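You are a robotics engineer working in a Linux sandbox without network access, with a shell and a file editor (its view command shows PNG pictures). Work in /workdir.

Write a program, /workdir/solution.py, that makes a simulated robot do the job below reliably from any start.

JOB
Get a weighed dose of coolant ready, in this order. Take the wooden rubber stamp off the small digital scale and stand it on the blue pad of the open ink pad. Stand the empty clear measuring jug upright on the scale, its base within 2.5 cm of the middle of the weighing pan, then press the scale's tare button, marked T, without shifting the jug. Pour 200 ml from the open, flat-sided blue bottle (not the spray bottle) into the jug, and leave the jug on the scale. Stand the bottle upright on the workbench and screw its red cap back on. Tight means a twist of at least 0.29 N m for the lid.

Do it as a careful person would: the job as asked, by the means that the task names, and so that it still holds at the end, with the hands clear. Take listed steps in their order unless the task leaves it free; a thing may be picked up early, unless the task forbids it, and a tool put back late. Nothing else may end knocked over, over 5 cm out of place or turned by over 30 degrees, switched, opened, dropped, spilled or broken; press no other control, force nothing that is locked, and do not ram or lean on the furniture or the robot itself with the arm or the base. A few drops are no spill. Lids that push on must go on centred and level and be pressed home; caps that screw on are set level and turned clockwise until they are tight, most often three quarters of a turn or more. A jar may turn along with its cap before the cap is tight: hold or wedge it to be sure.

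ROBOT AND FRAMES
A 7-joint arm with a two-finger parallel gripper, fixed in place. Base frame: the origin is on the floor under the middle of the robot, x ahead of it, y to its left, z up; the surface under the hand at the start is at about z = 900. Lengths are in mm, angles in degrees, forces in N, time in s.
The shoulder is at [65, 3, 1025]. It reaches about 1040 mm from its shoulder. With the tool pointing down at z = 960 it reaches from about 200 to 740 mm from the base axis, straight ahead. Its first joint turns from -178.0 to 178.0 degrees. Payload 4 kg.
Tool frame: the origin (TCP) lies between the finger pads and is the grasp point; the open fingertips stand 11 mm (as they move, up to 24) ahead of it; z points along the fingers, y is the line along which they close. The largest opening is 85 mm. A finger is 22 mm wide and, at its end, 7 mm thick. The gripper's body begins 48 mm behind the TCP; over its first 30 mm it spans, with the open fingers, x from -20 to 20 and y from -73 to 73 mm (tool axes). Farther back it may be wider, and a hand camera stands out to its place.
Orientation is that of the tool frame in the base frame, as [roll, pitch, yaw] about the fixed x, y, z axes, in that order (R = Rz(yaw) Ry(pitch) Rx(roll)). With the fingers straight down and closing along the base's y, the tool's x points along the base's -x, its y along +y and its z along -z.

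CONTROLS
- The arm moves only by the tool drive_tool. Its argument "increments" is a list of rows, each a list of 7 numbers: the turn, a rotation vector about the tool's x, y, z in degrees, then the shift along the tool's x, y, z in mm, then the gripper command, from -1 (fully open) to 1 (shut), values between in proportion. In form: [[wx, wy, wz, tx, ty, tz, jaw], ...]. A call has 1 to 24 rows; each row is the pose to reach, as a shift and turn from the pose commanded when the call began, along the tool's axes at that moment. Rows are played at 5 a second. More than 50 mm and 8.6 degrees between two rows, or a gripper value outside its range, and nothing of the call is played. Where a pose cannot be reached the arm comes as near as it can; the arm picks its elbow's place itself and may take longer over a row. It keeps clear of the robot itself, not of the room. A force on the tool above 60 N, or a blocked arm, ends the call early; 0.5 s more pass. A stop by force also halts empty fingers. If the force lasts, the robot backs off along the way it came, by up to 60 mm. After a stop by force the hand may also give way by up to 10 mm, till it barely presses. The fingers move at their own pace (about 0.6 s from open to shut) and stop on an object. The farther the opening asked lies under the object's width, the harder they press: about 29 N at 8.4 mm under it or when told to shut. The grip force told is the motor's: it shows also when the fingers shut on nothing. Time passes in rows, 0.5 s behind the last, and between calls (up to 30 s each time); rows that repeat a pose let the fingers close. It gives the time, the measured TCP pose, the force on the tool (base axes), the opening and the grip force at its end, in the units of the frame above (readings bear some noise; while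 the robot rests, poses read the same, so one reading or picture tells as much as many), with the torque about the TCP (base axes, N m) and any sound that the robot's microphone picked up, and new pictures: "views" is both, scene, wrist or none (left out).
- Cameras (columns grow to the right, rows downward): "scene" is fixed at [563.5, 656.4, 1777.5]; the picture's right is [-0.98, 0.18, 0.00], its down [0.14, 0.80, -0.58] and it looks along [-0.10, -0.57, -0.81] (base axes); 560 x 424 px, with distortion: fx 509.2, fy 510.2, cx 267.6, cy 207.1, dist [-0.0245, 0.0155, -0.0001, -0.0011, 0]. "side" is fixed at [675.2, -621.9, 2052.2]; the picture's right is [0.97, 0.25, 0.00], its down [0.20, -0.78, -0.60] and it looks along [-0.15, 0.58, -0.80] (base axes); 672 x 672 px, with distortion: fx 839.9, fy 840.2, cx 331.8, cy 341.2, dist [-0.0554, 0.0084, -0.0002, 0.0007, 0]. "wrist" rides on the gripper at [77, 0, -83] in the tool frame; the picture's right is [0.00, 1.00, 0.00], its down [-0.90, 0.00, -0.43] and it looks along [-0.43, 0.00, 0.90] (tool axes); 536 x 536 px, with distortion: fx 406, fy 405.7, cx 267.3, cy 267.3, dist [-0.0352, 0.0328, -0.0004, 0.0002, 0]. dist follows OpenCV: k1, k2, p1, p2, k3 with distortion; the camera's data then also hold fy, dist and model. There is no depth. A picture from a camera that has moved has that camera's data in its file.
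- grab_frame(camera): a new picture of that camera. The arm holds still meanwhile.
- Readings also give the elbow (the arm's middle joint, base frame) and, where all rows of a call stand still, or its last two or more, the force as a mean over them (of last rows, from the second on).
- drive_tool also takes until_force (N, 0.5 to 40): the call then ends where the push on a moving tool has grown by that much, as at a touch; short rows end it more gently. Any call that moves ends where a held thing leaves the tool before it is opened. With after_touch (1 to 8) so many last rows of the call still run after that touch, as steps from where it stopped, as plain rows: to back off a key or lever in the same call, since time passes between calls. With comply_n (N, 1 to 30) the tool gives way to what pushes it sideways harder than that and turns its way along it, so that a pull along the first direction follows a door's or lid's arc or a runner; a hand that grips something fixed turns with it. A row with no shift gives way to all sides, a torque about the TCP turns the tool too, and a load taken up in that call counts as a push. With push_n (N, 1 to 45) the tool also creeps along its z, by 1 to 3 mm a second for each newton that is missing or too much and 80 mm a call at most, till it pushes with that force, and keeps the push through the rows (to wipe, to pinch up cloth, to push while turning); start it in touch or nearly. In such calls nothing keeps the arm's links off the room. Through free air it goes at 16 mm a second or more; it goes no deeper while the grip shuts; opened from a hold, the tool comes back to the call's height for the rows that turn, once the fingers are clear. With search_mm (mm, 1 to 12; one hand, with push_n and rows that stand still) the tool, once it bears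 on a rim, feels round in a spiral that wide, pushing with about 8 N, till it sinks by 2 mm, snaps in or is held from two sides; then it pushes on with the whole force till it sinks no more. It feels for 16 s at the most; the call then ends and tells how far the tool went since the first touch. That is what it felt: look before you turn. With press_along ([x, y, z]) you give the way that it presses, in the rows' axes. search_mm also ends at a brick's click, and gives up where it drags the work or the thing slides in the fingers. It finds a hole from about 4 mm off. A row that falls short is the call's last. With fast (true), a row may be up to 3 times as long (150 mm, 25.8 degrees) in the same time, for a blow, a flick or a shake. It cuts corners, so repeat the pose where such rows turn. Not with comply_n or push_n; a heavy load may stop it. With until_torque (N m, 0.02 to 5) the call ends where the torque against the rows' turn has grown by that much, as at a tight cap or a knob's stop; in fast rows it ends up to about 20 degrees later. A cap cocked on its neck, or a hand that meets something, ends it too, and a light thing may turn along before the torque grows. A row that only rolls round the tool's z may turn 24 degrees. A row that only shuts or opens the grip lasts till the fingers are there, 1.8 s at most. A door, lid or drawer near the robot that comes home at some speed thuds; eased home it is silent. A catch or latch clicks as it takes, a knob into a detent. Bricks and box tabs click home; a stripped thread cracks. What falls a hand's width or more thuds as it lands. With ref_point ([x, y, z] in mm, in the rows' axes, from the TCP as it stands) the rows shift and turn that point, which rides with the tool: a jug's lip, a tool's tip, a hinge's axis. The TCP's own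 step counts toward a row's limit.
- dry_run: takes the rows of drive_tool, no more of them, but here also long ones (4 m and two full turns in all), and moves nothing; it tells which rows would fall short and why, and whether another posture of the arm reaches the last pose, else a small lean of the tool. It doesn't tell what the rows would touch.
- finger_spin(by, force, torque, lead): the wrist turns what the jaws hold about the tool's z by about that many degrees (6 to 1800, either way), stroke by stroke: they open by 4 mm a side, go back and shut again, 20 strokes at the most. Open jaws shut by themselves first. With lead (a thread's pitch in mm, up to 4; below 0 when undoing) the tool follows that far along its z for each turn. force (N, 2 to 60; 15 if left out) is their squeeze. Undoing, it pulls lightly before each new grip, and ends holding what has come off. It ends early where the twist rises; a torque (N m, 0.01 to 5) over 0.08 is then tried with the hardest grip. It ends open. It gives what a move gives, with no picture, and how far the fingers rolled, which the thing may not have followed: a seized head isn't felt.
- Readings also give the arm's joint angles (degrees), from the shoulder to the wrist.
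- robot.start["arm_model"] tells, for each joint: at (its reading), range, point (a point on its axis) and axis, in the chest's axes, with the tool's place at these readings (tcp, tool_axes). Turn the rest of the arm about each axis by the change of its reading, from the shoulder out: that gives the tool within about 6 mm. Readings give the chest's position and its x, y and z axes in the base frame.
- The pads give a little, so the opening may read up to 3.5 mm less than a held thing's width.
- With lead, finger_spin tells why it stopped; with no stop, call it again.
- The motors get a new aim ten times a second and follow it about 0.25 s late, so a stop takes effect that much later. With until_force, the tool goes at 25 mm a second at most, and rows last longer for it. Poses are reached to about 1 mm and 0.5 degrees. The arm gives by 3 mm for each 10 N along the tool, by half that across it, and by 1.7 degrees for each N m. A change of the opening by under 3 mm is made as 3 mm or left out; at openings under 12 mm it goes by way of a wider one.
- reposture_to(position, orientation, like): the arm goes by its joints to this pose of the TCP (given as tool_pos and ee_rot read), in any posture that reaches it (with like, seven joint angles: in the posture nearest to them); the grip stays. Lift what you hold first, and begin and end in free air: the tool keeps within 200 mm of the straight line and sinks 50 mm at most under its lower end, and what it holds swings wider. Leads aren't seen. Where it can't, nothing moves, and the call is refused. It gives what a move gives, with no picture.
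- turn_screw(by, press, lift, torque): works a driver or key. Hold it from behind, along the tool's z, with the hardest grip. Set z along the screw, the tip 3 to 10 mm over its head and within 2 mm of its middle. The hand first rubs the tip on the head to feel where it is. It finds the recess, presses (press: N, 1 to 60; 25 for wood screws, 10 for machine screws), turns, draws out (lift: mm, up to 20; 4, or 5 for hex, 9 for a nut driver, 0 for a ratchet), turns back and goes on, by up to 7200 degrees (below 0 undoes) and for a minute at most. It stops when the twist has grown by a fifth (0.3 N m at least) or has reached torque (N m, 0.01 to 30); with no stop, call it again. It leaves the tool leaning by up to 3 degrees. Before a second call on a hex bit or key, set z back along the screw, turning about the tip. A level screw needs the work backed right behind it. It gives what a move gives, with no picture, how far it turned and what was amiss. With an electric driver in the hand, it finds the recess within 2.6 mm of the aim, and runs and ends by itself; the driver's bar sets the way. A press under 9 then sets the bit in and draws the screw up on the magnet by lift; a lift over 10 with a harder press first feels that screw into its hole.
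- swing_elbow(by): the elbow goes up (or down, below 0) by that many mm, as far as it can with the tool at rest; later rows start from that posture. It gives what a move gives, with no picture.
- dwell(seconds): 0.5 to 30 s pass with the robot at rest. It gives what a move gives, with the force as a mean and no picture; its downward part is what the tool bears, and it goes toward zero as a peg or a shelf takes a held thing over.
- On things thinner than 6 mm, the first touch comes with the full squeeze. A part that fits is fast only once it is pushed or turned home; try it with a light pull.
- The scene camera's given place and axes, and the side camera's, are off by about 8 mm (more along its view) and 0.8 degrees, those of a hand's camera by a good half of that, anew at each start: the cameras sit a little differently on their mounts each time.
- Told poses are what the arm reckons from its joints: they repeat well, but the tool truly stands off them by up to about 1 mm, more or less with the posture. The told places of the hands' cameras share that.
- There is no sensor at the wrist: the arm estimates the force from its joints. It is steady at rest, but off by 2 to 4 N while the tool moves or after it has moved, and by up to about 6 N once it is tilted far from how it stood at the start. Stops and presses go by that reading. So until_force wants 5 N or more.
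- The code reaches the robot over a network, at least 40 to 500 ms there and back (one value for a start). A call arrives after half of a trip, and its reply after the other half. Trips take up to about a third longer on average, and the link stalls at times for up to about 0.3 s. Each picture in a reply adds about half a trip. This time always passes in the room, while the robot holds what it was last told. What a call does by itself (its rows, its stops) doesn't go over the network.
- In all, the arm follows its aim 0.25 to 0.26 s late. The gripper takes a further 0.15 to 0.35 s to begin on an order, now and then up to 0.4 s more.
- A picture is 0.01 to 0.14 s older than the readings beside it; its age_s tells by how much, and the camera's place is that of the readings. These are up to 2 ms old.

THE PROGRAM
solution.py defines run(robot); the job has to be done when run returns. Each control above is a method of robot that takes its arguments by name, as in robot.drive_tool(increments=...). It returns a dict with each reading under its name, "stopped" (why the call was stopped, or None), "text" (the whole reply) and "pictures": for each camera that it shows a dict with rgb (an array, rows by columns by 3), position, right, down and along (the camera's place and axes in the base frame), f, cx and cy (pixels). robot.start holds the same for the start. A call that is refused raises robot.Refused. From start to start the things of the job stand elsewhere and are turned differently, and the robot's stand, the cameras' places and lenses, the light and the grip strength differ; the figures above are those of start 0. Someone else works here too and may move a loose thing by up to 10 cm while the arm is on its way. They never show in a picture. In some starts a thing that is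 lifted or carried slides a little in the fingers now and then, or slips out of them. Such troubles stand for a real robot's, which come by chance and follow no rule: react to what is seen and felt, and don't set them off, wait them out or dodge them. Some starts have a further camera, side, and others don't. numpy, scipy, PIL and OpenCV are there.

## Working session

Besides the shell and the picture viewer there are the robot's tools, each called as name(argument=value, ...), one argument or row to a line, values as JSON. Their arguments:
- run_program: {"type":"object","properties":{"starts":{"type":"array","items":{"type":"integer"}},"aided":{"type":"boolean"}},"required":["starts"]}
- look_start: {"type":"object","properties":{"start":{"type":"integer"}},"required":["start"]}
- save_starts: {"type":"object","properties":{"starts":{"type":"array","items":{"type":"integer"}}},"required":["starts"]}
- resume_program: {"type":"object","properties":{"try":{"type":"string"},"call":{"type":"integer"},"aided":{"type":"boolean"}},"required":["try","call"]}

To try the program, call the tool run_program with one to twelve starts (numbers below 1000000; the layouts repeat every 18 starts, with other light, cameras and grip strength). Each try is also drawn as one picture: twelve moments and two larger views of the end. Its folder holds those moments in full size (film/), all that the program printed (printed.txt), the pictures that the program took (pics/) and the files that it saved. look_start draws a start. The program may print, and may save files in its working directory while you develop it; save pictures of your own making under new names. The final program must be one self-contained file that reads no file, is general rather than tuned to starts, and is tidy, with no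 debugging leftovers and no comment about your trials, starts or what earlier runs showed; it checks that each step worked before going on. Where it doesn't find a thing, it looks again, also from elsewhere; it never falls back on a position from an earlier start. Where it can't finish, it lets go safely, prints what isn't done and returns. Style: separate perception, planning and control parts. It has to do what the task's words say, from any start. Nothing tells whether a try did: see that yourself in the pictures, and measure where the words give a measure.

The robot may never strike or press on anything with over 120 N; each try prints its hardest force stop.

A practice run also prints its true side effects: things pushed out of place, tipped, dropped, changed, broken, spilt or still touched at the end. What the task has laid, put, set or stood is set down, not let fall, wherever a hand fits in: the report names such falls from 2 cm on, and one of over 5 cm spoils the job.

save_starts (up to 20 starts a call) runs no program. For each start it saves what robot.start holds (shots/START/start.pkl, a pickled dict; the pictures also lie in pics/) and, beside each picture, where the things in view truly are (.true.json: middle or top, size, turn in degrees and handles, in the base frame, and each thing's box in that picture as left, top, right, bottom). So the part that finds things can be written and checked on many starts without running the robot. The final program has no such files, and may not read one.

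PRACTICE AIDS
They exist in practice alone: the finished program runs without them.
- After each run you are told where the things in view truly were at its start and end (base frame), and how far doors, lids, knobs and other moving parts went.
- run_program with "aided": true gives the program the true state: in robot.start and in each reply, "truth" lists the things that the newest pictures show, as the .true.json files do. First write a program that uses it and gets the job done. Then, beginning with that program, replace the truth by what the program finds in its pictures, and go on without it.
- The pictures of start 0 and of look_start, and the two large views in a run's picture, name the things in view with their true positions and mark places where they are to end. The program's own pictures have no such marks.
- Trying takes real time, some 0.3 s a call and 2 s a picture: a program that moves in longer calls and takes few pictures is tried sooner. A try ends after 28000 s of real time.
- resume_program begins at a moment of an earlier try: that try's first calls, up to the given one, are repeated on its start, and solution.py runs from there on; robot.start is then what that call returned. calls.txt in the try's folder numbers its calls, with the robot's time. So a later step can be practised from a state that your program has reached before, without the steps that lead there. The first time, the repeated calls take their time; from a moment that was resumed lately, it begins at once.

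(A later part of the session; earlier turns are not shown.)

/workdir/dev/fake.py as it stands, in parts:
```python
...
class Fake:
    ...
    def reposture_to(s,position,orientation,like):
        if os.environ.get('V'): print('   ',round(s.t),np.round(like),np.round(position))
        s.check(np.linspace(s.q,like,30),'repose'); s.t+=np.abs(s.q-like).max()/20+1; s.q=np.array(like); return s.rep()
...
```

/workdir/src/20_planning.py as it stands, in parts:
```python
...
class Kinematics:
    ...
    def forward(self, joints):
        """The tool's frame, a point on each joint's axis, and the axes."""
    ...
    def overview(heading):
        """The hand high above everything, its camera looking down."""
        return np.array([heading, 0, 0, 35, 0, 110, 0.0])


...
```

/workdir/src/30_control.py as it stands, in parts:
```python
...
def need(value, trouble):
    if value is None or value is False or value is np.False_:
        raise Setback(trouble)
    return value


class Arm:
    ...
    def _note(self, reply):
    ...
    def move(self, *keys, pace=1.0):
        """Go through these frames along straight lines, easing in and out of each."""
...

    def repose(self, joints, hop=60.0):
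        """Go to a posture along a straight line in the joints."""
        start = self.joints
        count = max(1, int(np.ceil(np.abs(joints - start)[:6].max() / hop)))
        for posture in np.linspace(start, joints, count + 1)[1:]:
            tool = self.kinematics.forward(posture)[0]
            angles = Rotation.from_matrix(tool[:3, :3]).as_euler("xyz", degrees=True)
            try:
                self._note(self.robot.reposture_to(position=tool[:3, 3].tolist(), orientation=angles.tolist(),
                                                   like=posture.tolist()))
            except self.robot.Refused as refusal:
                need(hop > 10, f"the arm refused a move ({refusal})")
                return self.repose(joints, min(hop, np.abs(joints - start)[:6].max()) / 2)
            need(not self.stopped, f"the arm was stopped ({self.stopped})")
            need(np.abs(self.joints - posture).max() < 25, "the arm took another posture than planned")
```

```bash
cd /workdir && sed -n 300,560p src/20_planning.py
```

```text
                    (self.arm_room(trace, ignore), ROOM), (self.kinematics.slack(trace), 4)]
        if upright is not None:
            measures.append((-np.degrees(np.arccos(np.clip(tools[..., 2, :3] @ upright, -1, 1))), -SAFE_TILT))
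        fault = 0
        for value, wanted in measures:
            for end in (0, -1):
                wanted = np.minimum(wanted, value[:, [end]] + 0.4 * norm(trace - trace[:, [end]], axis=-1))
            fault = fault + np.maximum(wanted - value - 4, 0).max(1)
        return fault

    def route(self, start, goal, spheres, ignore=(), upright=None, floor=BENCH + 35):
        """The postures by which the arm gets from one posture to another, or None.

        `spheres` enclose the hand and its load; `upright` is a direction on the tool to keep up.
        """
        def lifted(joints, share):
            wrist = self.kinematics.forward(joints)[1][5]
            high = self.kinematics.overview(np.clip(self.kinematics.bearing_to(wrist), -85, 85))
            return joints + share * np.append((high - joints)[:6], 0)

        def judge(vias):
            stops = np.array([[start, *pair, goal] for pair in vias])
            faults = self._route_faults(stops, spheres, ignore, upright, floor)
            return faults, 10 * faults + np.abs(np.diff(stops, axis=1)).max(2).sum(1)

        if not judge([[]])[0][0]:
            return [goal]
        vias = np.array([[lifted(start + part * (goal - start), a), lifted(goal + part * (start - goal), b)]
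                         for part in (0, 0.3) for a, b in itertools.product((0.12, 0.3, 0.6, 1), repeat=2)])
        chance = np.random.default_rng(0)
        for spread in np.geomspace(16, 3, 14):
            faults, costs = judge(vias)
            if not faults.all():
                return [*vias[np.where(faults > 0, np.inf, costs).argmin()], goal]
            best = vias[np.argsort(costs)[:4]]
            vias = np.vstack([best[:1], best.mean(0) + chance.normal(0, spread, (31, 2, 7))])
        return None

    def _ranked(self, costs, keys, opening, ignore, least_room=5.0):
        """The options whose key frames the hand fits into and the arm reaches, best first."""
        slack = self.kinematics.slack(self.kinematics.postures(keys)).max(-1).min(-1)
        room = np.full(len(keys), -np.inf)
        room[slack > 2] = self.sweep(keys[slack > 2], hand_spheres(opening), ignore).min(-1, initial=99)
        total = np.asarray(costs) + 1.5 * np.maximum(25 - room, 0) + 1.5 * np.maximum(15 - slack, 0)
        return [i for i in np.argsort(total) if room[i] > least_room]

    def viewpoint(self, point, joints, distance, swing=0.0, ignore=()):
        """A posture from which the hand's camera has a free view of a point, or None."""
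        heading = self.kinematics.bearing_to(point) + swing
        options = list(itertools.product(range(-80, 81, 20), (10, 22, 35, 50, 65), (1, 0.8)))
        tools = np.array([hand(heading + yaw, lean) for yaw, lean, _ in options])
        for tool, (_, _, share) in zip(tools, options):
            tool[:3, 3] = point - apply(tool @ WRIST_CAMERA, share * distance * np.array([0, -0.12, 1]))
        costs = [0.2 * abs(yaw) + 0.4 * abs(lean - 25) + 60 * (1 - share) for yaw, lean, share in options]
        for i in self._ranked(costs, tools[:, None], OPEN, (), 2 * ROOM):
            sight = np.linspace(point, apply(tools[i], WRIST_CAMERA[:3, 3]), 12)[2:]
            posture = self.posture_for([tools[i]], joints)
            if posture is not None and self.room(sight, 0.0, ignore) > 15:
                return posture
        return None

    # ---- carrying

    def _way_out(self, name, grip, spheres, start):
        """Frames that bring a standing thing out from under or beside its neighbours."""
        low, best = shift(z=9) @ start, (-np.inf, [])
        ignore = (name, "scale", "pad") if start[2, 3] > BENCH + 5 else (name,)
        for reach, angle in [(0, 0), *itertools.product((50, 100, 150), range(0, 360, 24))]:
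            out = shift(*reach * turn("z", angle)[:3, 0]) @ low
            slide = self.sweep(fill_path([low, out], 15) @ grip, spheres, ignore)
            rise = self.sweep(fill_path([out, shift(z=70) @ out], 15) @ grip, spheres, ignore).min()
            if not reach and rise > 15:
                return []
            merit = (min(rise, ROOM) + 3 * min(slide.min() - min(slide[0], ROOM), 0)
                     + 0.5 * np.minimum(slide[:4], ROOM).mean() - 0.03 * reach)
            best = max(best, (merit, [low, out] if reach else []), key=lambda pair: pair[0])
        return best[1]

    def _ways(self, name, grip, spheres, start, end):
        """Free ways, short and low ones first, for a held thing from `start` to `end` in the air."""
        out = self._way_out(name, grip, spheres, start)
        start = out[-1] if out else start
        across = unit(np.cross(UP, end[:3, 3] - start[:3, 3]))
        choices = itertools.product((55, 110, 180, 260), (0.5, 0.25, 0.75), (0, 70, -70, 150, -150, 240, -240))
        for height, share, offset in sorted(choices, key=lambda c: 1.3 * c[0] + abs(c[2])):
            up = at_height(start, max(BENCH + height, start[2, 3] + 35))
            over = at_height(end, max(BENCH + height, end[2, 3]))
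            via = at_height(shift(*offset * across) @ blend(up, over, [share])[0], max(up[2, 3], over[2, 3]))
            straight = not offset and abs(over[2, 3] - up[2, 3]) < 35
            if straight and share != 0.5:
                continue
            way = [up] + [via] * (not straight) + [over] + [end] * bool(over[2, 3] > end[2, 3] + 1)
            rise = self.sweep(fill_path([start, up]) @ grip, spheres, (name,))
            room = self.sweep(fill_path(way) @ grip, spheres, (name,))
            if rise.min() > min(rise[0], 10) - 3 and room.min() > 5 and stays_clear(room, ROOM):
                yield out + way

    def carry(self, name, grip, width, start, end, joints, before, after):
        """A posture and a way for a held thing, between these keys of the tool, or None.

        With no keys before, the thing is in the hand already and the posture is `joints`.
        """
        for way in itertools.islice(self._ways(name, grip, laden_spheres(name, grip, width), start, end), 6):
            keys = [*(way @ grip), *after]
            if len(before):
                posture = self.posture_for([*before, *keys], joints, (name,))
            else:
                posture = joints if self.can_follow(joints, [start @ grip, *keys], (name,)) else None
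            if posture is not None:
                return posture, way
        return None

    def transfer(self, name, options, opening, joints, above):
        """The best plan for one of the options (cost, grip, goal) to move a thing, or None."""
        start = self.places[name]
        costs, grips, goals = (np.array(column) for column in zip(*options))
        keys = np.stack([start @ grips @ shift(z=-HOVER), start @ grips, shift(z=above) @ goals @ grips,
                         goals @ grips, goals @ grips @ shift(z=-RETREAT)], 1)
        for i in self._ranked(costs, keys, opening, (name,))[:30]:
            if self.posture_for(keys[i], joints, (name,)) is not None:
                found = self.carry(name, grips[i], WIDTHS[name], start, shift(z=above) @ goals[i],
                                   joints, keys[i, :2], keys[i, 3:])
                if found:
                    return Plan(found[0], opening, WIDTHS[name], grips[i], lead_in(grips[i]), [*found[1], goals[i]])
        return None

    # ---- the steps of the job

    def stamp_to_pad(self, joints):
        """Take the stamp by its knob, and stand it lengthwise on the pad."""
        start, options = self.places["stamp"], []
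        for flip in (0, 180):
            goal = self.places["pad"] @ standing((0, 0, PAD_HEIGHT), flip)
            for yaw, lean in itertools.product(range(0, 360, 15), (0, 12, 24, 36, 45)):
                grip = shift(z=KNOB_HEIGHT) @ hand(yaw, lean) @ shift(z=-3)
                options.append((0.6 * lean + 0.1 * apart(start, goal)[1] + self._awkward(goal @ grip), grip, goal))
        return self.transfer("stamp", options, 65.0, joints, above=70.0)

    def jug_to_scale(self, joints):
        """Pinch the jug's rim clear of handle and spout; stand it with the handle off the keys."""
        start, options = self.places["jug"], []
        turns = {0, 35, -35, round(np.clip(wrap(yaw_of(start) - yaw_of(self.places["scale"])), -50, 50))}
        for place, facing, lean in itertools.product((45, 60, 75, 90, 105, 120, 135), (90, -90), (0, 12, 24, 35)):
            for side, handle in itertools.product((1, -1), turns):
                grip = (turn("z", side * place) @ shift(JUG_RADIUS - 2, 0, JUG_HEIGHT - 15) @ turn("y", 4)
                        @ hand(facing, lean) @ shift(z=-6))
                goal = self.places["scale"] @ standing((0, 0, PAN_HEIGHT), handle)
                cost = 0.4 * lean + 0.2 * abs(place - 90) + 0.3 * abs(handle) + self._awkward(start @ grip)
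                options.append((cost, grip, goal))
        return self.transfer("jug", options, 42.0, joints, above=45.0)

    def bottle_to(self, goal, joints):
        """Take the bottle by its neck from above, and stand it at the goal."""
        start, options = self.places["bottle"], []
        for end, yaw, lean in itertools.product((goal, goal @ turn("z", 180)), range(0, 360, 15), (0, 12, 24)):
            grip = shift(z=NECK_HEIGHT + 5) @ hand(yaw, lean) @ shift(z=-8)
            options.append((lean + 0.1 * apart(start, end)[1] + self._awkward(start @ grip), grip, end))
        return self.transfer("bottle", options, 65.0, joints, above=35.0)

    def lift_cap(self, joints):
        """Take the cap squarely from above, and lift it."""
        start = self.places["cap"]
        grips = np.array([shift(z=CAP_GRIP) @ hand(yaw) for yaw in range(0, 360, 10)])
        keys = np.stack([start @ grips @ shift(z=-share * HOVER) for share in (1, 0.5, 0.25, 0)], 1)
        for i in self._ranked([self._awkward(tool) for tool in keys[:, 0]], keys, 62.0, ("cap",)):
            posture = self.posture_for(keys[i], joints, ("cap",))
            if posture is not None:
                return Plan(posture, 62.0, WIDTHS["cap"], grips[i], lead_in(grips[i]), [shift(z=HOVER) @ start])
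        return None

    def capping_posture(self, above):
        """The hand upright over the bottle's neck, its wrist wound back for a long turn, or None."""
        point = apply(self.places["bottle"], (0, 0, CAP_SEAT + CAP_GRIP + above))
        heading = self.kinematics.bearing_to(point)
        choice = self.kinematics.postures(shift(*point) @ hand(heading + 165))
        choice = choice[self.kinematics.slack(choice) > 1]
        return choice[norm(choice - self.kinematics.overview(heading), axis=1).argmin()] if len(choice) else None

    def _awkward(self, tool):
        """A small cost for a hand that is turned with its camera toward the robot."""
        return 0.05 * abs(wrap(yaw_of(tool) - self.kinematics.bearing_to(tool[:3, 3])))

    def press(self, joints):
        """A posture, and the frame on the scale in which the shut fingers touch the tare button."""
        away = bearing(BUTTON)
        options = list(itertools.product(range(0, 360, 20), (0, 45, -45, 80, -80), (2, 7, 12, 18)))
        touches = np.array([shift(*BUTTON) @ turn("z", away + way) @ turn("y", lean) @ hand(yaw) @ shift(z=-24)
                            for yaw, way, lean in options])
        tools = self.places["scale"] @ touches
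        keys = np.stack([tools @ shift(z=-HOVER), tools @ shift(z=-HOVER / 2), tools], 1)
        costs = [option[2] + 2 * self._awkward(tool) for option, tool in zip(options, tools)]
        for i in self._ranked(costs, keys, 0.0, ("scale",), 12.0):
            posture = self.posture_for(keys[i], joints)
            if posture is not None:
                return Plan(posture, 0.0, 0.0, touches[i], lead_in(touches[i]), [])
        return None

    def _suits_capping(self, spots):
        """Whether an upright hand can work above these spots, with room for a bottle to turn."""
        tools = np.array([shift(*spot) @ shift(z=CAP_SEAT + 70) @ hand(self.kinematics.bearing_to(spot))
                          for spot in spots])
        column = spots[:, None] + np.outer([10, 70, 140], UP)
        return ((self.kinematics.slack(self.kinematics.postures(tools)).max(-1) > 6)
                & (self.room(column, 0.0, ("bottle",)) > 72)
                & (norm(spots - self.places["cap"][:3, 3], axis=1) > 110))

    def _pouring_postures(self):
        """The postures from which the arm can tip the bottle, each with merit, side and last tilt."""
        for side in (1, -1):
            arc = PourArc(self.places["scale"], self.places["jug"], BODY_GRIP, side)
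            for last in np.arange(LAST_TILT, 79, -3):
                tools = arc.frames(SAFE_TILT, last) @ BODY_GRIP
                traces, merits = self._traces(tools, ("bottle",))
                if len(traces) and self.sweep(tools, hand_spheres(BODY_WIDTH), ("bottle",)).min() > 10:
                    yield from ((trace[0], merit + last, side, last) for trace, merit in zip(traces, merits))
                    break

    def pours_from(self, bottles, costs):
        """Pours, best first, for those frames of the bottle at which the hand can take its body."""
        keys = np.array(bottles)[:, None] @ np.array([*BODY_LEAD, BODY_GRIP])
        pouring = list(self._pouring_postures())
        spheres = laden_spheres("bottle", BODY_GRIP, BODY_WIDTH)
        for i in self._ranked(costs, keys, OPEN, ("bottle",), 15.0)[:20]:
            lifted = shift(z=110) @ bottles[i]
            taking = zip(*self._traces([*keys[i], lifted @ BODY_GRIP], ("bottle",)))
            pairs = sorted(itertools.product(taking, pouring),
                           key=lambda pair: 0.15 * norm(pair[0][0][-1] - pair[1][0]) - pair[0][1] - pair[1][1])
            for (trace, _), (posture, _, side, last) in pairs[:1]:
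                route = self.route(trace[-1], posture, spheres, ("bottle",), BODY_GRIP[2, :3])
                if route:
                    plan = Plan(trace[0], OPEN, BODY_WIDTH, BODY_GRIP, BODY_LEAD, [lifted])
                    yield Pour(bottles[i], plan, route, side, last)

    def pour(self):
        """A pour that takes the bottle where it stands, or None."""
        bottle = self.places["bottle"]
        if not self._suits_capping(bottle[None, :3, 3])[0]:
            return None
        return next(self.pours_from([bottle, bottle @ turn("z", 180)], [0, 0]), None)

    def restand_bottle(self, is_bare, joints):
        """A plan that stands the bottle where it can be poured from and capped, or None."""
        here = self.places["bottle"]
        steps = np.arange(-400, 401, 25.0)
        spots = here[:3, 3] + [(x, y, 0) for x in steps for y in steps]
        spots = spots[[is_bare(spot, 70) for spot in spots]]
        for wobble in ring(8, 0, count=4):
            spots = spots[self._suits_capping(spots + wobble)] if len(spots) else spots
        spots = spots[np.argsort(norm(spots - here[:3, 3], axis=1))[:40]]
        goals = [standing(spot, yaw) for spot in spots for yaw in range(0, 360, 15)]
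        costs = [0.04 * apart(here, goal)[0] for goal in goals]
        for pour in self.pours_from(goals, costs) if goals else ():
            plan = self.bottle_to(pour.bottle, joints)
            if plan is not None:
                return plan
        return None
```

```bash
cd /workdir && cat dev/rec.py dev/stub.py dev/weigh.py dev/fake.py dev/world.py dev/truth.py dev/build.sh
```

```text
# ---------------------------------------------------------------- dev recorder
import pickle as _pk, sys as _sys, time as _time, traceback as _tb
np.set_printoptions(precision=1, suppress=True, linewidth=200)
class Rec:
    def __init__(s, robot):
        s.r = robot; s.start = robot.start; s.Refused = robot.Refused; s.log = []; s.T = {}; s.last = robot.start; s.f = open('trace.txt', 'w')
        s.note('start', {}, robot.start)
    def note(s, name, kw, rep):
        t = rep.get('truth')
        if t:
            for x in (t['things'] if isinstance(t, dict) else t): s.T[x['name']] = x
        if 'tool_pos' in rep: s.last = rep
        fr = _sys._getframe(); st = []
        while fr: st.append(fr.f_code.co_name); fr = fr.f_back
        st = [x for x in st[2:][::-1] if x[0] not in '<_' and x not in ('run', 'main', 'attempt', 'picture')]
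        e = dict(name=name, where='/'.join(st), kw=kw, T=dict(s.T), rep={k: v for k, v in s.last.items() if k not in ('pictures', 'truth')}, taken=rep.get('taken'))
        e['pics'] = {c: {**p, 'rgb': cv2.imencode('.png', p['rgb'], [cv2.IMWRITE_PNG_COMPRESSION, 0])[1]} for c, p in (rep.get('pictures') or {}).items()}
        J = globals().get('JOB')
        if J is not None and hasattr(J, 'places'): e['places'] = dict(J.places)
        s.log.append(e)
        r = s.last
        if name == 'grab_frame': line = '      picture ' + kw['camera']
        else:
            extra = [l[:150] for l in rep.get('text', '').split('\n') if l.split(':')[0] not in ('clock', 'tool_pos', 'ee_rot', 'wrist_force', 'moment', 'finger_gap', 'finger_force', 'joint angles', 'elbow', 'chest position', 'chest axes', 'mean force') and not l.startswith('joints allow')]
            line = f"{r['clock']:.1f} {name[:6]} p{r['tool_pos']} F{r['wrist_force']} Mz{r['moment'][2]} gap {r['finger_gap']}/{r['finger_force']} q{[round(x) for x in r['joint angles']]} {extra or ''}"
        print(len(s.log) - 1, e['where'], line, file=s.f, flush=True)
    def __getattr__(s, name):
        f = getattr(s.r, name)
        def call(**kw):
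            try: rep = f(**kw)
            except s.Refused as x:
                print('REFUSED', name, x, file=s.f, flush=True); raise
            s.note(name, kw, rep); return rep
        return call
_init = Job.__init__
def _new_init(self, robot):
    global JOB
    JOB = self; _init(self, robot)
Job.__init__ = _new_init
_run = run
def run(robot):
    global REC
    REC = Rec(robot); t = _time.time()
    try: globals().get('dev_run', _run)(REC)
    except Exception: _tb.print_exc(file=_sys.stdout)
    finally:
        _pk.dump(REC.log, open('log.pkl', 'wb')); print('calls', len(REC.log), 'pictures', sum(len(e['pics']) for e in REC.log), 'clock', REC.last['clock'], 'real', round(_time.time() - t), 'cpu', round(_time.process_time()))


# ---------------------------------------------------------------- dev: truth in place of perception
def _places():
    T = REC.T; P = {}
    def foot(t): return [t['centre'][0],t['centre'][1],t['foot_top_z'][0]]
    if 'bench scale pan' in T: t=T['bench scale pan']; P['scale']=standing([*t['top'][:2],900],t['yaw']+90)
    if 'rubber stamp' in T: t=T['rubber stamp']; P['stamp']=standing(foot(t),t['yaw'])
    if 'ink' in T: t=T['ink']; P['pad']=standing([*t['top'][:2],900],t['yaw'])
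    if 'measuring jug' in T: t=T['measuring jug']; P['jug']=standing(foot(t),t['yaw'])@shift(-14)
    if 'coolant bottle' in T: t=T['coolant bottle']; P['bottle']=standing(foot(t),t['yaw'])
    if 'lid' in T: t=T['lid']; P['cap']=standing(foot(t),0)
    if 'folder bending handle' in T:
        t=T['folder bending handle']; a=t['axis']; P['folder']=standing([*t['handles'][0][:2],900],np.degrees(np.arctan2(a[1],a[0]))-90)
        P['spray']=P['folder']@shift(568,-660)
    return P
class Eyes:
    def hand_view(s,*a): return 1
    def find_all(s,v): return _places()
    def calibrate(s,v): pass
    def fit(s,name,v,guess):
        f=_places()[name]
        if name in('stamp','pad','bottle') and apart(f,guess)[1]>90: f=f@turn('z',180)
        d=apart(f,guess)
        if d[0]>3 or d[1]>3: print('  ',REC.last['clock'],name,'off by',(f-guess)[:3,3],round(d[1]))
        return f
    find=fit
    def is_bare(s,p,r):
        x,y,_=apply(inv(_places()['folder']),p)+[-138,490,0]; return x-r>-152 and y-r>-170
def _dose(self,arc,pour):
    self.arm.move(*(arc.frames(SAFE_TILT,42)[1::2]@BODY_GRIP)); self.look(); self.arm.move(arc.frame(SAFE_TILT)@BODY_GRIP)
Job.dose=_dose
_carry=Job.carry
def _carry2(self,keys,width,pace=.8):
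    for k in keys:
        try: _carry(self,[k],width,pace)
        finally:
            self.look(); t=REC.T[dict(stamp='rubber stamp',jug='measuring jug',bottle='coolant bottle',cap='lid')[self.held]]
            print('    held',self.held,REC.last['clock'],apply(inv(self.arm.tool),t['centre']),'tilt',t['tilt'],'dyaw',round(wrap(t['yaw']-yaw_of(self.arm.tool))),'foot',t['foot_top_z'][0],'gap',self.arm.gap,self.arm.squeeze)
Job.carry=_carry2
def dev_run(robot):
    job=Job(robot)
    def weigh():
        home=job.places['bottle']
        plan=need(job.planner.bottle_to(standing(apply(job.places['scale'],(10,0,18)),yaw_of(home)),job.arm.joints),'no plan')
        job.take('bottle',plan); job.carry(plan.way[:-1]@plan.grip,plan.width)
        trail=job.trail; job.set_down(plan.way[-1]@plan.grip,60); job.arm.wait(1)
        job.arm.picture('side' if 'side' in job.fixed_cameras else 'scene'); job.look()
        job.arm.grip(0); job.held='bottle'; job.trail=trail; job.recover()
    for step in (job.survey, job.move_stamp, weigh, job.move_jug, job.tare, job.pour, job.put_cap_on):
        print(step.__name__,job.arm.clock)
        if not job.attempt(step,3) and step is not weigh: print('Not done'); return
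"""kinematic stand-in for the robot, to catch errors before a real try"""
import sys; sys.path.insert(0,'/workdir/dev')
from world import *; from truth import *
import os
ns={}; exec(compile(open('/workdir/solution.py').read(),'solution.py','exec'),ns); globals().update({k:v for k,v in ns.items() if k not in('start','truth')})
class Fake:
    class Refused(Exception): pass
    def __init__(s,n,P=None):
        st=start(n); s.K=Kinematics(st['chest position']); s.q=np.array(st['joint angles']); s.P=P or full(truth(n),ns); s.gap=85; s.held=None; s.t=0; s.start=s.rep(); s.start['pictures']={'wrist':0,'scene':0}; s.worst=(999,)
    def tool(s): return s.K.forward(s.q)[0]
    def rep(s,stopped=None):
        T=s.tool()
        if s.held: s.P[s.held]=T@s.g
        return {'tool_pos':T[:3,3],'ee_rot':Rotation.from_matrix(T[:3,:3]).as_euler('xyz',degrees=True),'joint angles':s.q,'finger_gap':s.gap,'finger_force':29,'wrist_force':[0,0,0],'moment':[0,0,0.4],'clock':s.t,'stopped':stopped,'text':'click','chest position':[0,0,1024.8]}
    def check(s,trace,what):
        pl=Planner(s.K,s.P); T=s.K.forward(trace)[0]
        if what=='repose':
            sp=laden_spheres(s.held,inv(s.g),s.gap) if s.held else hand_spheres(s.gap)
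            a,b=pl.sweep(T,sp,(s.held,)),pl.arm_room(trace,(s.held,)); s.worst=min(s.worst,(round(a.min()),'hand',int(a.argmin()),round(s.t)),(round(b.min()),'arm',int(b.argmin()),round(s.t),str(trace[b.argmin()].round())))
    def grab_frame(s,camera): return {'pictures':{camera:0}}
    def dwell(s,seconds): s.t+=seconds; return s.rep()
    def reposture_to(s,position,orientation,like):
        if os.environ.get('V'): print('   ',round(s.t),np.round(like),np.round(position))
        s.check(np.linspace(s.q,like,30),'repose'); s.t+=np.abs(s.q-like).max()/20+1; s.q=np.array(like); return s.rep()
    def drive_tool(s,increments,**kw):
        R=np.array(increments); assert 1<=len(R)<=24
        T=s.tool(); path=np.array([T@nudge([*r[3:6],*r[:3]]) for r in R]); stop=None
        for a,b,r in zip([T,*path],path,R):
            d,an=apart(a,b); assert d<=50 and an<=(8.6 if np.abs(r[[0,1,3,4,5]]).max()>0 else 24),(d,an)
        if 'until_force' in kw and R[0,6]==1: path=path[:-4]; stop='touch'
        if 'until_torque' in kw and s.q[6]<0: stop='torque'
        tr,k=s.K.track(s.q[None],np.concatenate([path,path[-1:]])); s.q=np.clip(tr[0,-1],s.K.LOW,s.K.HIGH); s.t+=.2*len(R)+.7
        if s.K.slack(tr).min()<0: print('   slack',s.K.slack(tr).min().round(1),tr[0,s.K.slack(tr).argmin()].round(),s.t)
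        want=(1-R[-1,6])*42.5
        if want==0 and s.gap>0 and not s.held:
            s.gap=0; T=s.tool()
            for n in('stamp','jug','bottle','cap'):
                if Planner(s.K,{n:s.P[n]}).room(apply(T,[[0,0,12.]]),0)<6: s.held=n; s.g=inv(T)@s.P[n]; s.gap=57 if n=='bottle' and T[2,3]<1050 else WIDTHS[n]
        elif want>0:
            if s.held and s.held!='cap':
                f=s.P[s.held]; s.P[s.held]=at_height(f,min((900,914,918),key=lambda z:abs(z-4-f[2,3])))
            s.held=None; s.gap=want
        return s.rep(stop)
if __name__=='__main__':
    os.chdir('/workdir/tmp'); ns['Job'].carry=ns['_carry']
    for n in [int(a) for a in sys.argv[1:]] or range(18):
        f=Fake(n); ns['_places']=lambda:dict(f.P)
        class R: last={'clock':0}
        ns['REC']=R
        print('==',n); ns.get('dev_run',ns['_run'])(f); print('time',round(f.t),'worst',f.worst)
"""true places for a start, as the program's frames"""
import sys; sys.path.insert(0,'/workdir/dev')
import numpy as np
def places_from(T,ns):
    standing,shift,apply=ns['standing'],ns['shift'],ns['apply']
    P={}
    def foot(t): return [t['centre'][0],t['centre'][1],t['foot_top_z'][0]]
    if 'bench scale pan' in T: t=T['bench scale pan']; P['scale']=standing([*t['top'][:2],900],t['yaw']+90)
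    elif 'bench scale' in T: t=T['bench scale']; P['scale']=standing(foot(t),t['yaw']+90)@shift(18)
    if 'rubber stamp' in T: t=T['rubber stamp']; P['stamp']=standing(foot(t),t['yaw'])
    if 'ink' in T: t=T['ink']; P['pad']=standing([*t['top'][:2],900],t['yaw'])
    if 'measuring jug' in T: t=T['measuring jug']; P['jug']=standing(foot(t),t['yaw'])@shift(-14)
    if 'coolant bottle' in T: t=T['coolant bottle']; P['bottle']=standing(foot(t),t['yaw'])
    if 'lid' in T: t=T['lid']; P['cap']=standing(foot(t),0)
    if 'folder bending handle' in T:
        t=T['folder bending handle']; a=t['axis']; P['folder']=standing([*t['handles'][0][:2],900],np.degrees(np.arctan2(a[1],a[0]))-90)
    return P
def full(T,ns):
    P=places_from(T,ns); S=P['scale']; shift=ns['shift']
    P.setdefault('cap',S@shift(-84,340)); P.setdefault('folder',S@shift(-138,490)); P['spray']=S@shift(430,-170); P.setdefault('stamp',S@shift(0,0,18))
    return P
def lib(*parts):
    ns={}
    import glob
    for f in sorted(glob.glob('/workdir/src/*.py')):
        if not parts or any(p in f for p in parts): exec(compile(open(f).read(),f,'exec'),ns)
    return ns
import json,glob,pickle,sys
import numpy as np
def truth(s):
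    T={}
    for c in ['scene','wrist','side']:
        try: d=json.load(open(f'/workdir/shots/{s}/pics/000_{c}.true.json'))
        except: continue
        for t in d['things']: T[t['name']]=t
    return T
def start(s): return pickle.load(open(f'/workdir/shots/{s}/start.pkl','rb'))
if __name__=='__main__':
  allo={}
  for s in range(18):
    T=truth(s); st=start(s)
    p=np.array(T['bench scale pan']['top'][:2]); a=T['bench scale pan']['yaw']+90
    c,sn=np.cos(np.radians(a)),np.sin(np.radians(a)); R=np.array([[c,-sn],[sn,c]])
    f=lambda q:tuple(int(round(x)) for x in R.T@(np.array(q[:2])-p))
    g=lambda n:(f(T[n].get('centre',T[n].get('top'))),int(T[n].get('yaw',a)-a),int(np.hypot(*T[n].get('centre',T[n].get('top'))[:2]))) if n in T else None
    print(s,'a',int(a),'base',f([0,0]),'pan r',int(np.hypot(*p)),'bottle',g('coolant bottle'),'jug',g('measuring jug'),'ink',g('ink'),'lid',g('lid'), 'tcp',f(st['tool_pos']),int(st['tool_pos'][2]))
    for n in T:
        if n not in('coolant bottle','measuring jug','ink'):
            t=T[n]
            allo.setdefault(n,set()).add((g(n)[:2],tuple(t.get('size',())),tuple(t.get('foot_top_z',())),tuple((f(h),h[2]) for h in t.get('handles',[])),(f(t['pivot']),t['pivot'][2]) if 'pivot' in t else None))
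  for n,v in allo.items(): print(n,list(v)[:2])
#!/bin/bash
# usage: build.sh [dev parts...]
cd /workdir; cat src/*.py > solution.py
for p in "$@"; do cat dev/$p.py >> solution.py; done
python -m py_compile solution.py && wc -l solution.py; rm -rf __pycache__
```

```bash
cd /workdir && python - <<'E'
import re
p='src/20_planning.py'; s=open(p).read()
s=s.replace("return np.array([heading, 0, 0, 35, 0, 110, 0.0])","return np.array([heading, 12, 0, 28, 0, 108, 0.0])")
open(p,'w').write(s)
p='src/30_control.py'; s=open(p).read()
i=s.index("    def repose(")
s=s[:i]+'''    def repose(self, joints):
        """Go to a posture along a straight line in the joints."""
        count = max(1, int(np.ceil(np.abs(joints - self.joints)[:6].max() / 60)))
        for posture in np.linspace(self.joints, joints, count + 1)[1:]:
            tool = self.kinematics.forward(posture)[0]
            angles = Rotation.from_matrix(tool[:3, :3]).as_euler("xyz", degrees=True)
            try:
                self._note(self.robot.reposture_to(position=tool[:3, 3].tolist(), orientation=angles.tolist(),
                                                   like=posture.tolist()))
            except self.robot.Refused:
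                self.move(*self.kinematics.forward(np.linspace(self.joints, posture, 5)[1:])[0])
            need(not self.stopped, f"the arm was stopped ({self.stopped})")
            need(np.abs(self.joints - posture).max() < 45, "the arm took another posture than planned")

'''
open(p,'w').write(s)
p='dev/rec.py'; s=open(p).read()
s=s.replace("print('REFUSED', name, x, file=s.f, flush=True); raise","print('REFUSED', name, x, np.round(kw.get('like',0)), file=s.f, flush=True); raise")
s=s.replace("        print(len(s.log) - 1, e['where'], line, file=s.f, flush=True)","        if 'like' in kw: line += ' miss %.0f' % np.abs(np.subtract(kw['like'], r['joint angles'])).max()\n        print(len(s.log) - 1, e['where'], line, file=s.f, flush=True)")
open(p,'w').write(s)
E
dev/build.sh stub weigh rec && timeout 500 python dev/fake.py 1 2 3 4 5 6 2>&1 | grep -v "^move\|^survey\|^tare\|^pour\|^put\|^weigh" | tail -30
```

```text
1134 solution.py
== 1
time 257 worst (23, 'hand', 0, 197)
== 2
time 230 worst (23, 'hand', 0, 169)
== 3
time 264 worst (23, 'hand', 0, 196)
== 4
time 278 worst (23, 'hand', 0, 198)
== 5
time 255 worst (23, 'hand', 0, 177)
== 6
time 279 worst (23, 'hand', 0, 199)
```

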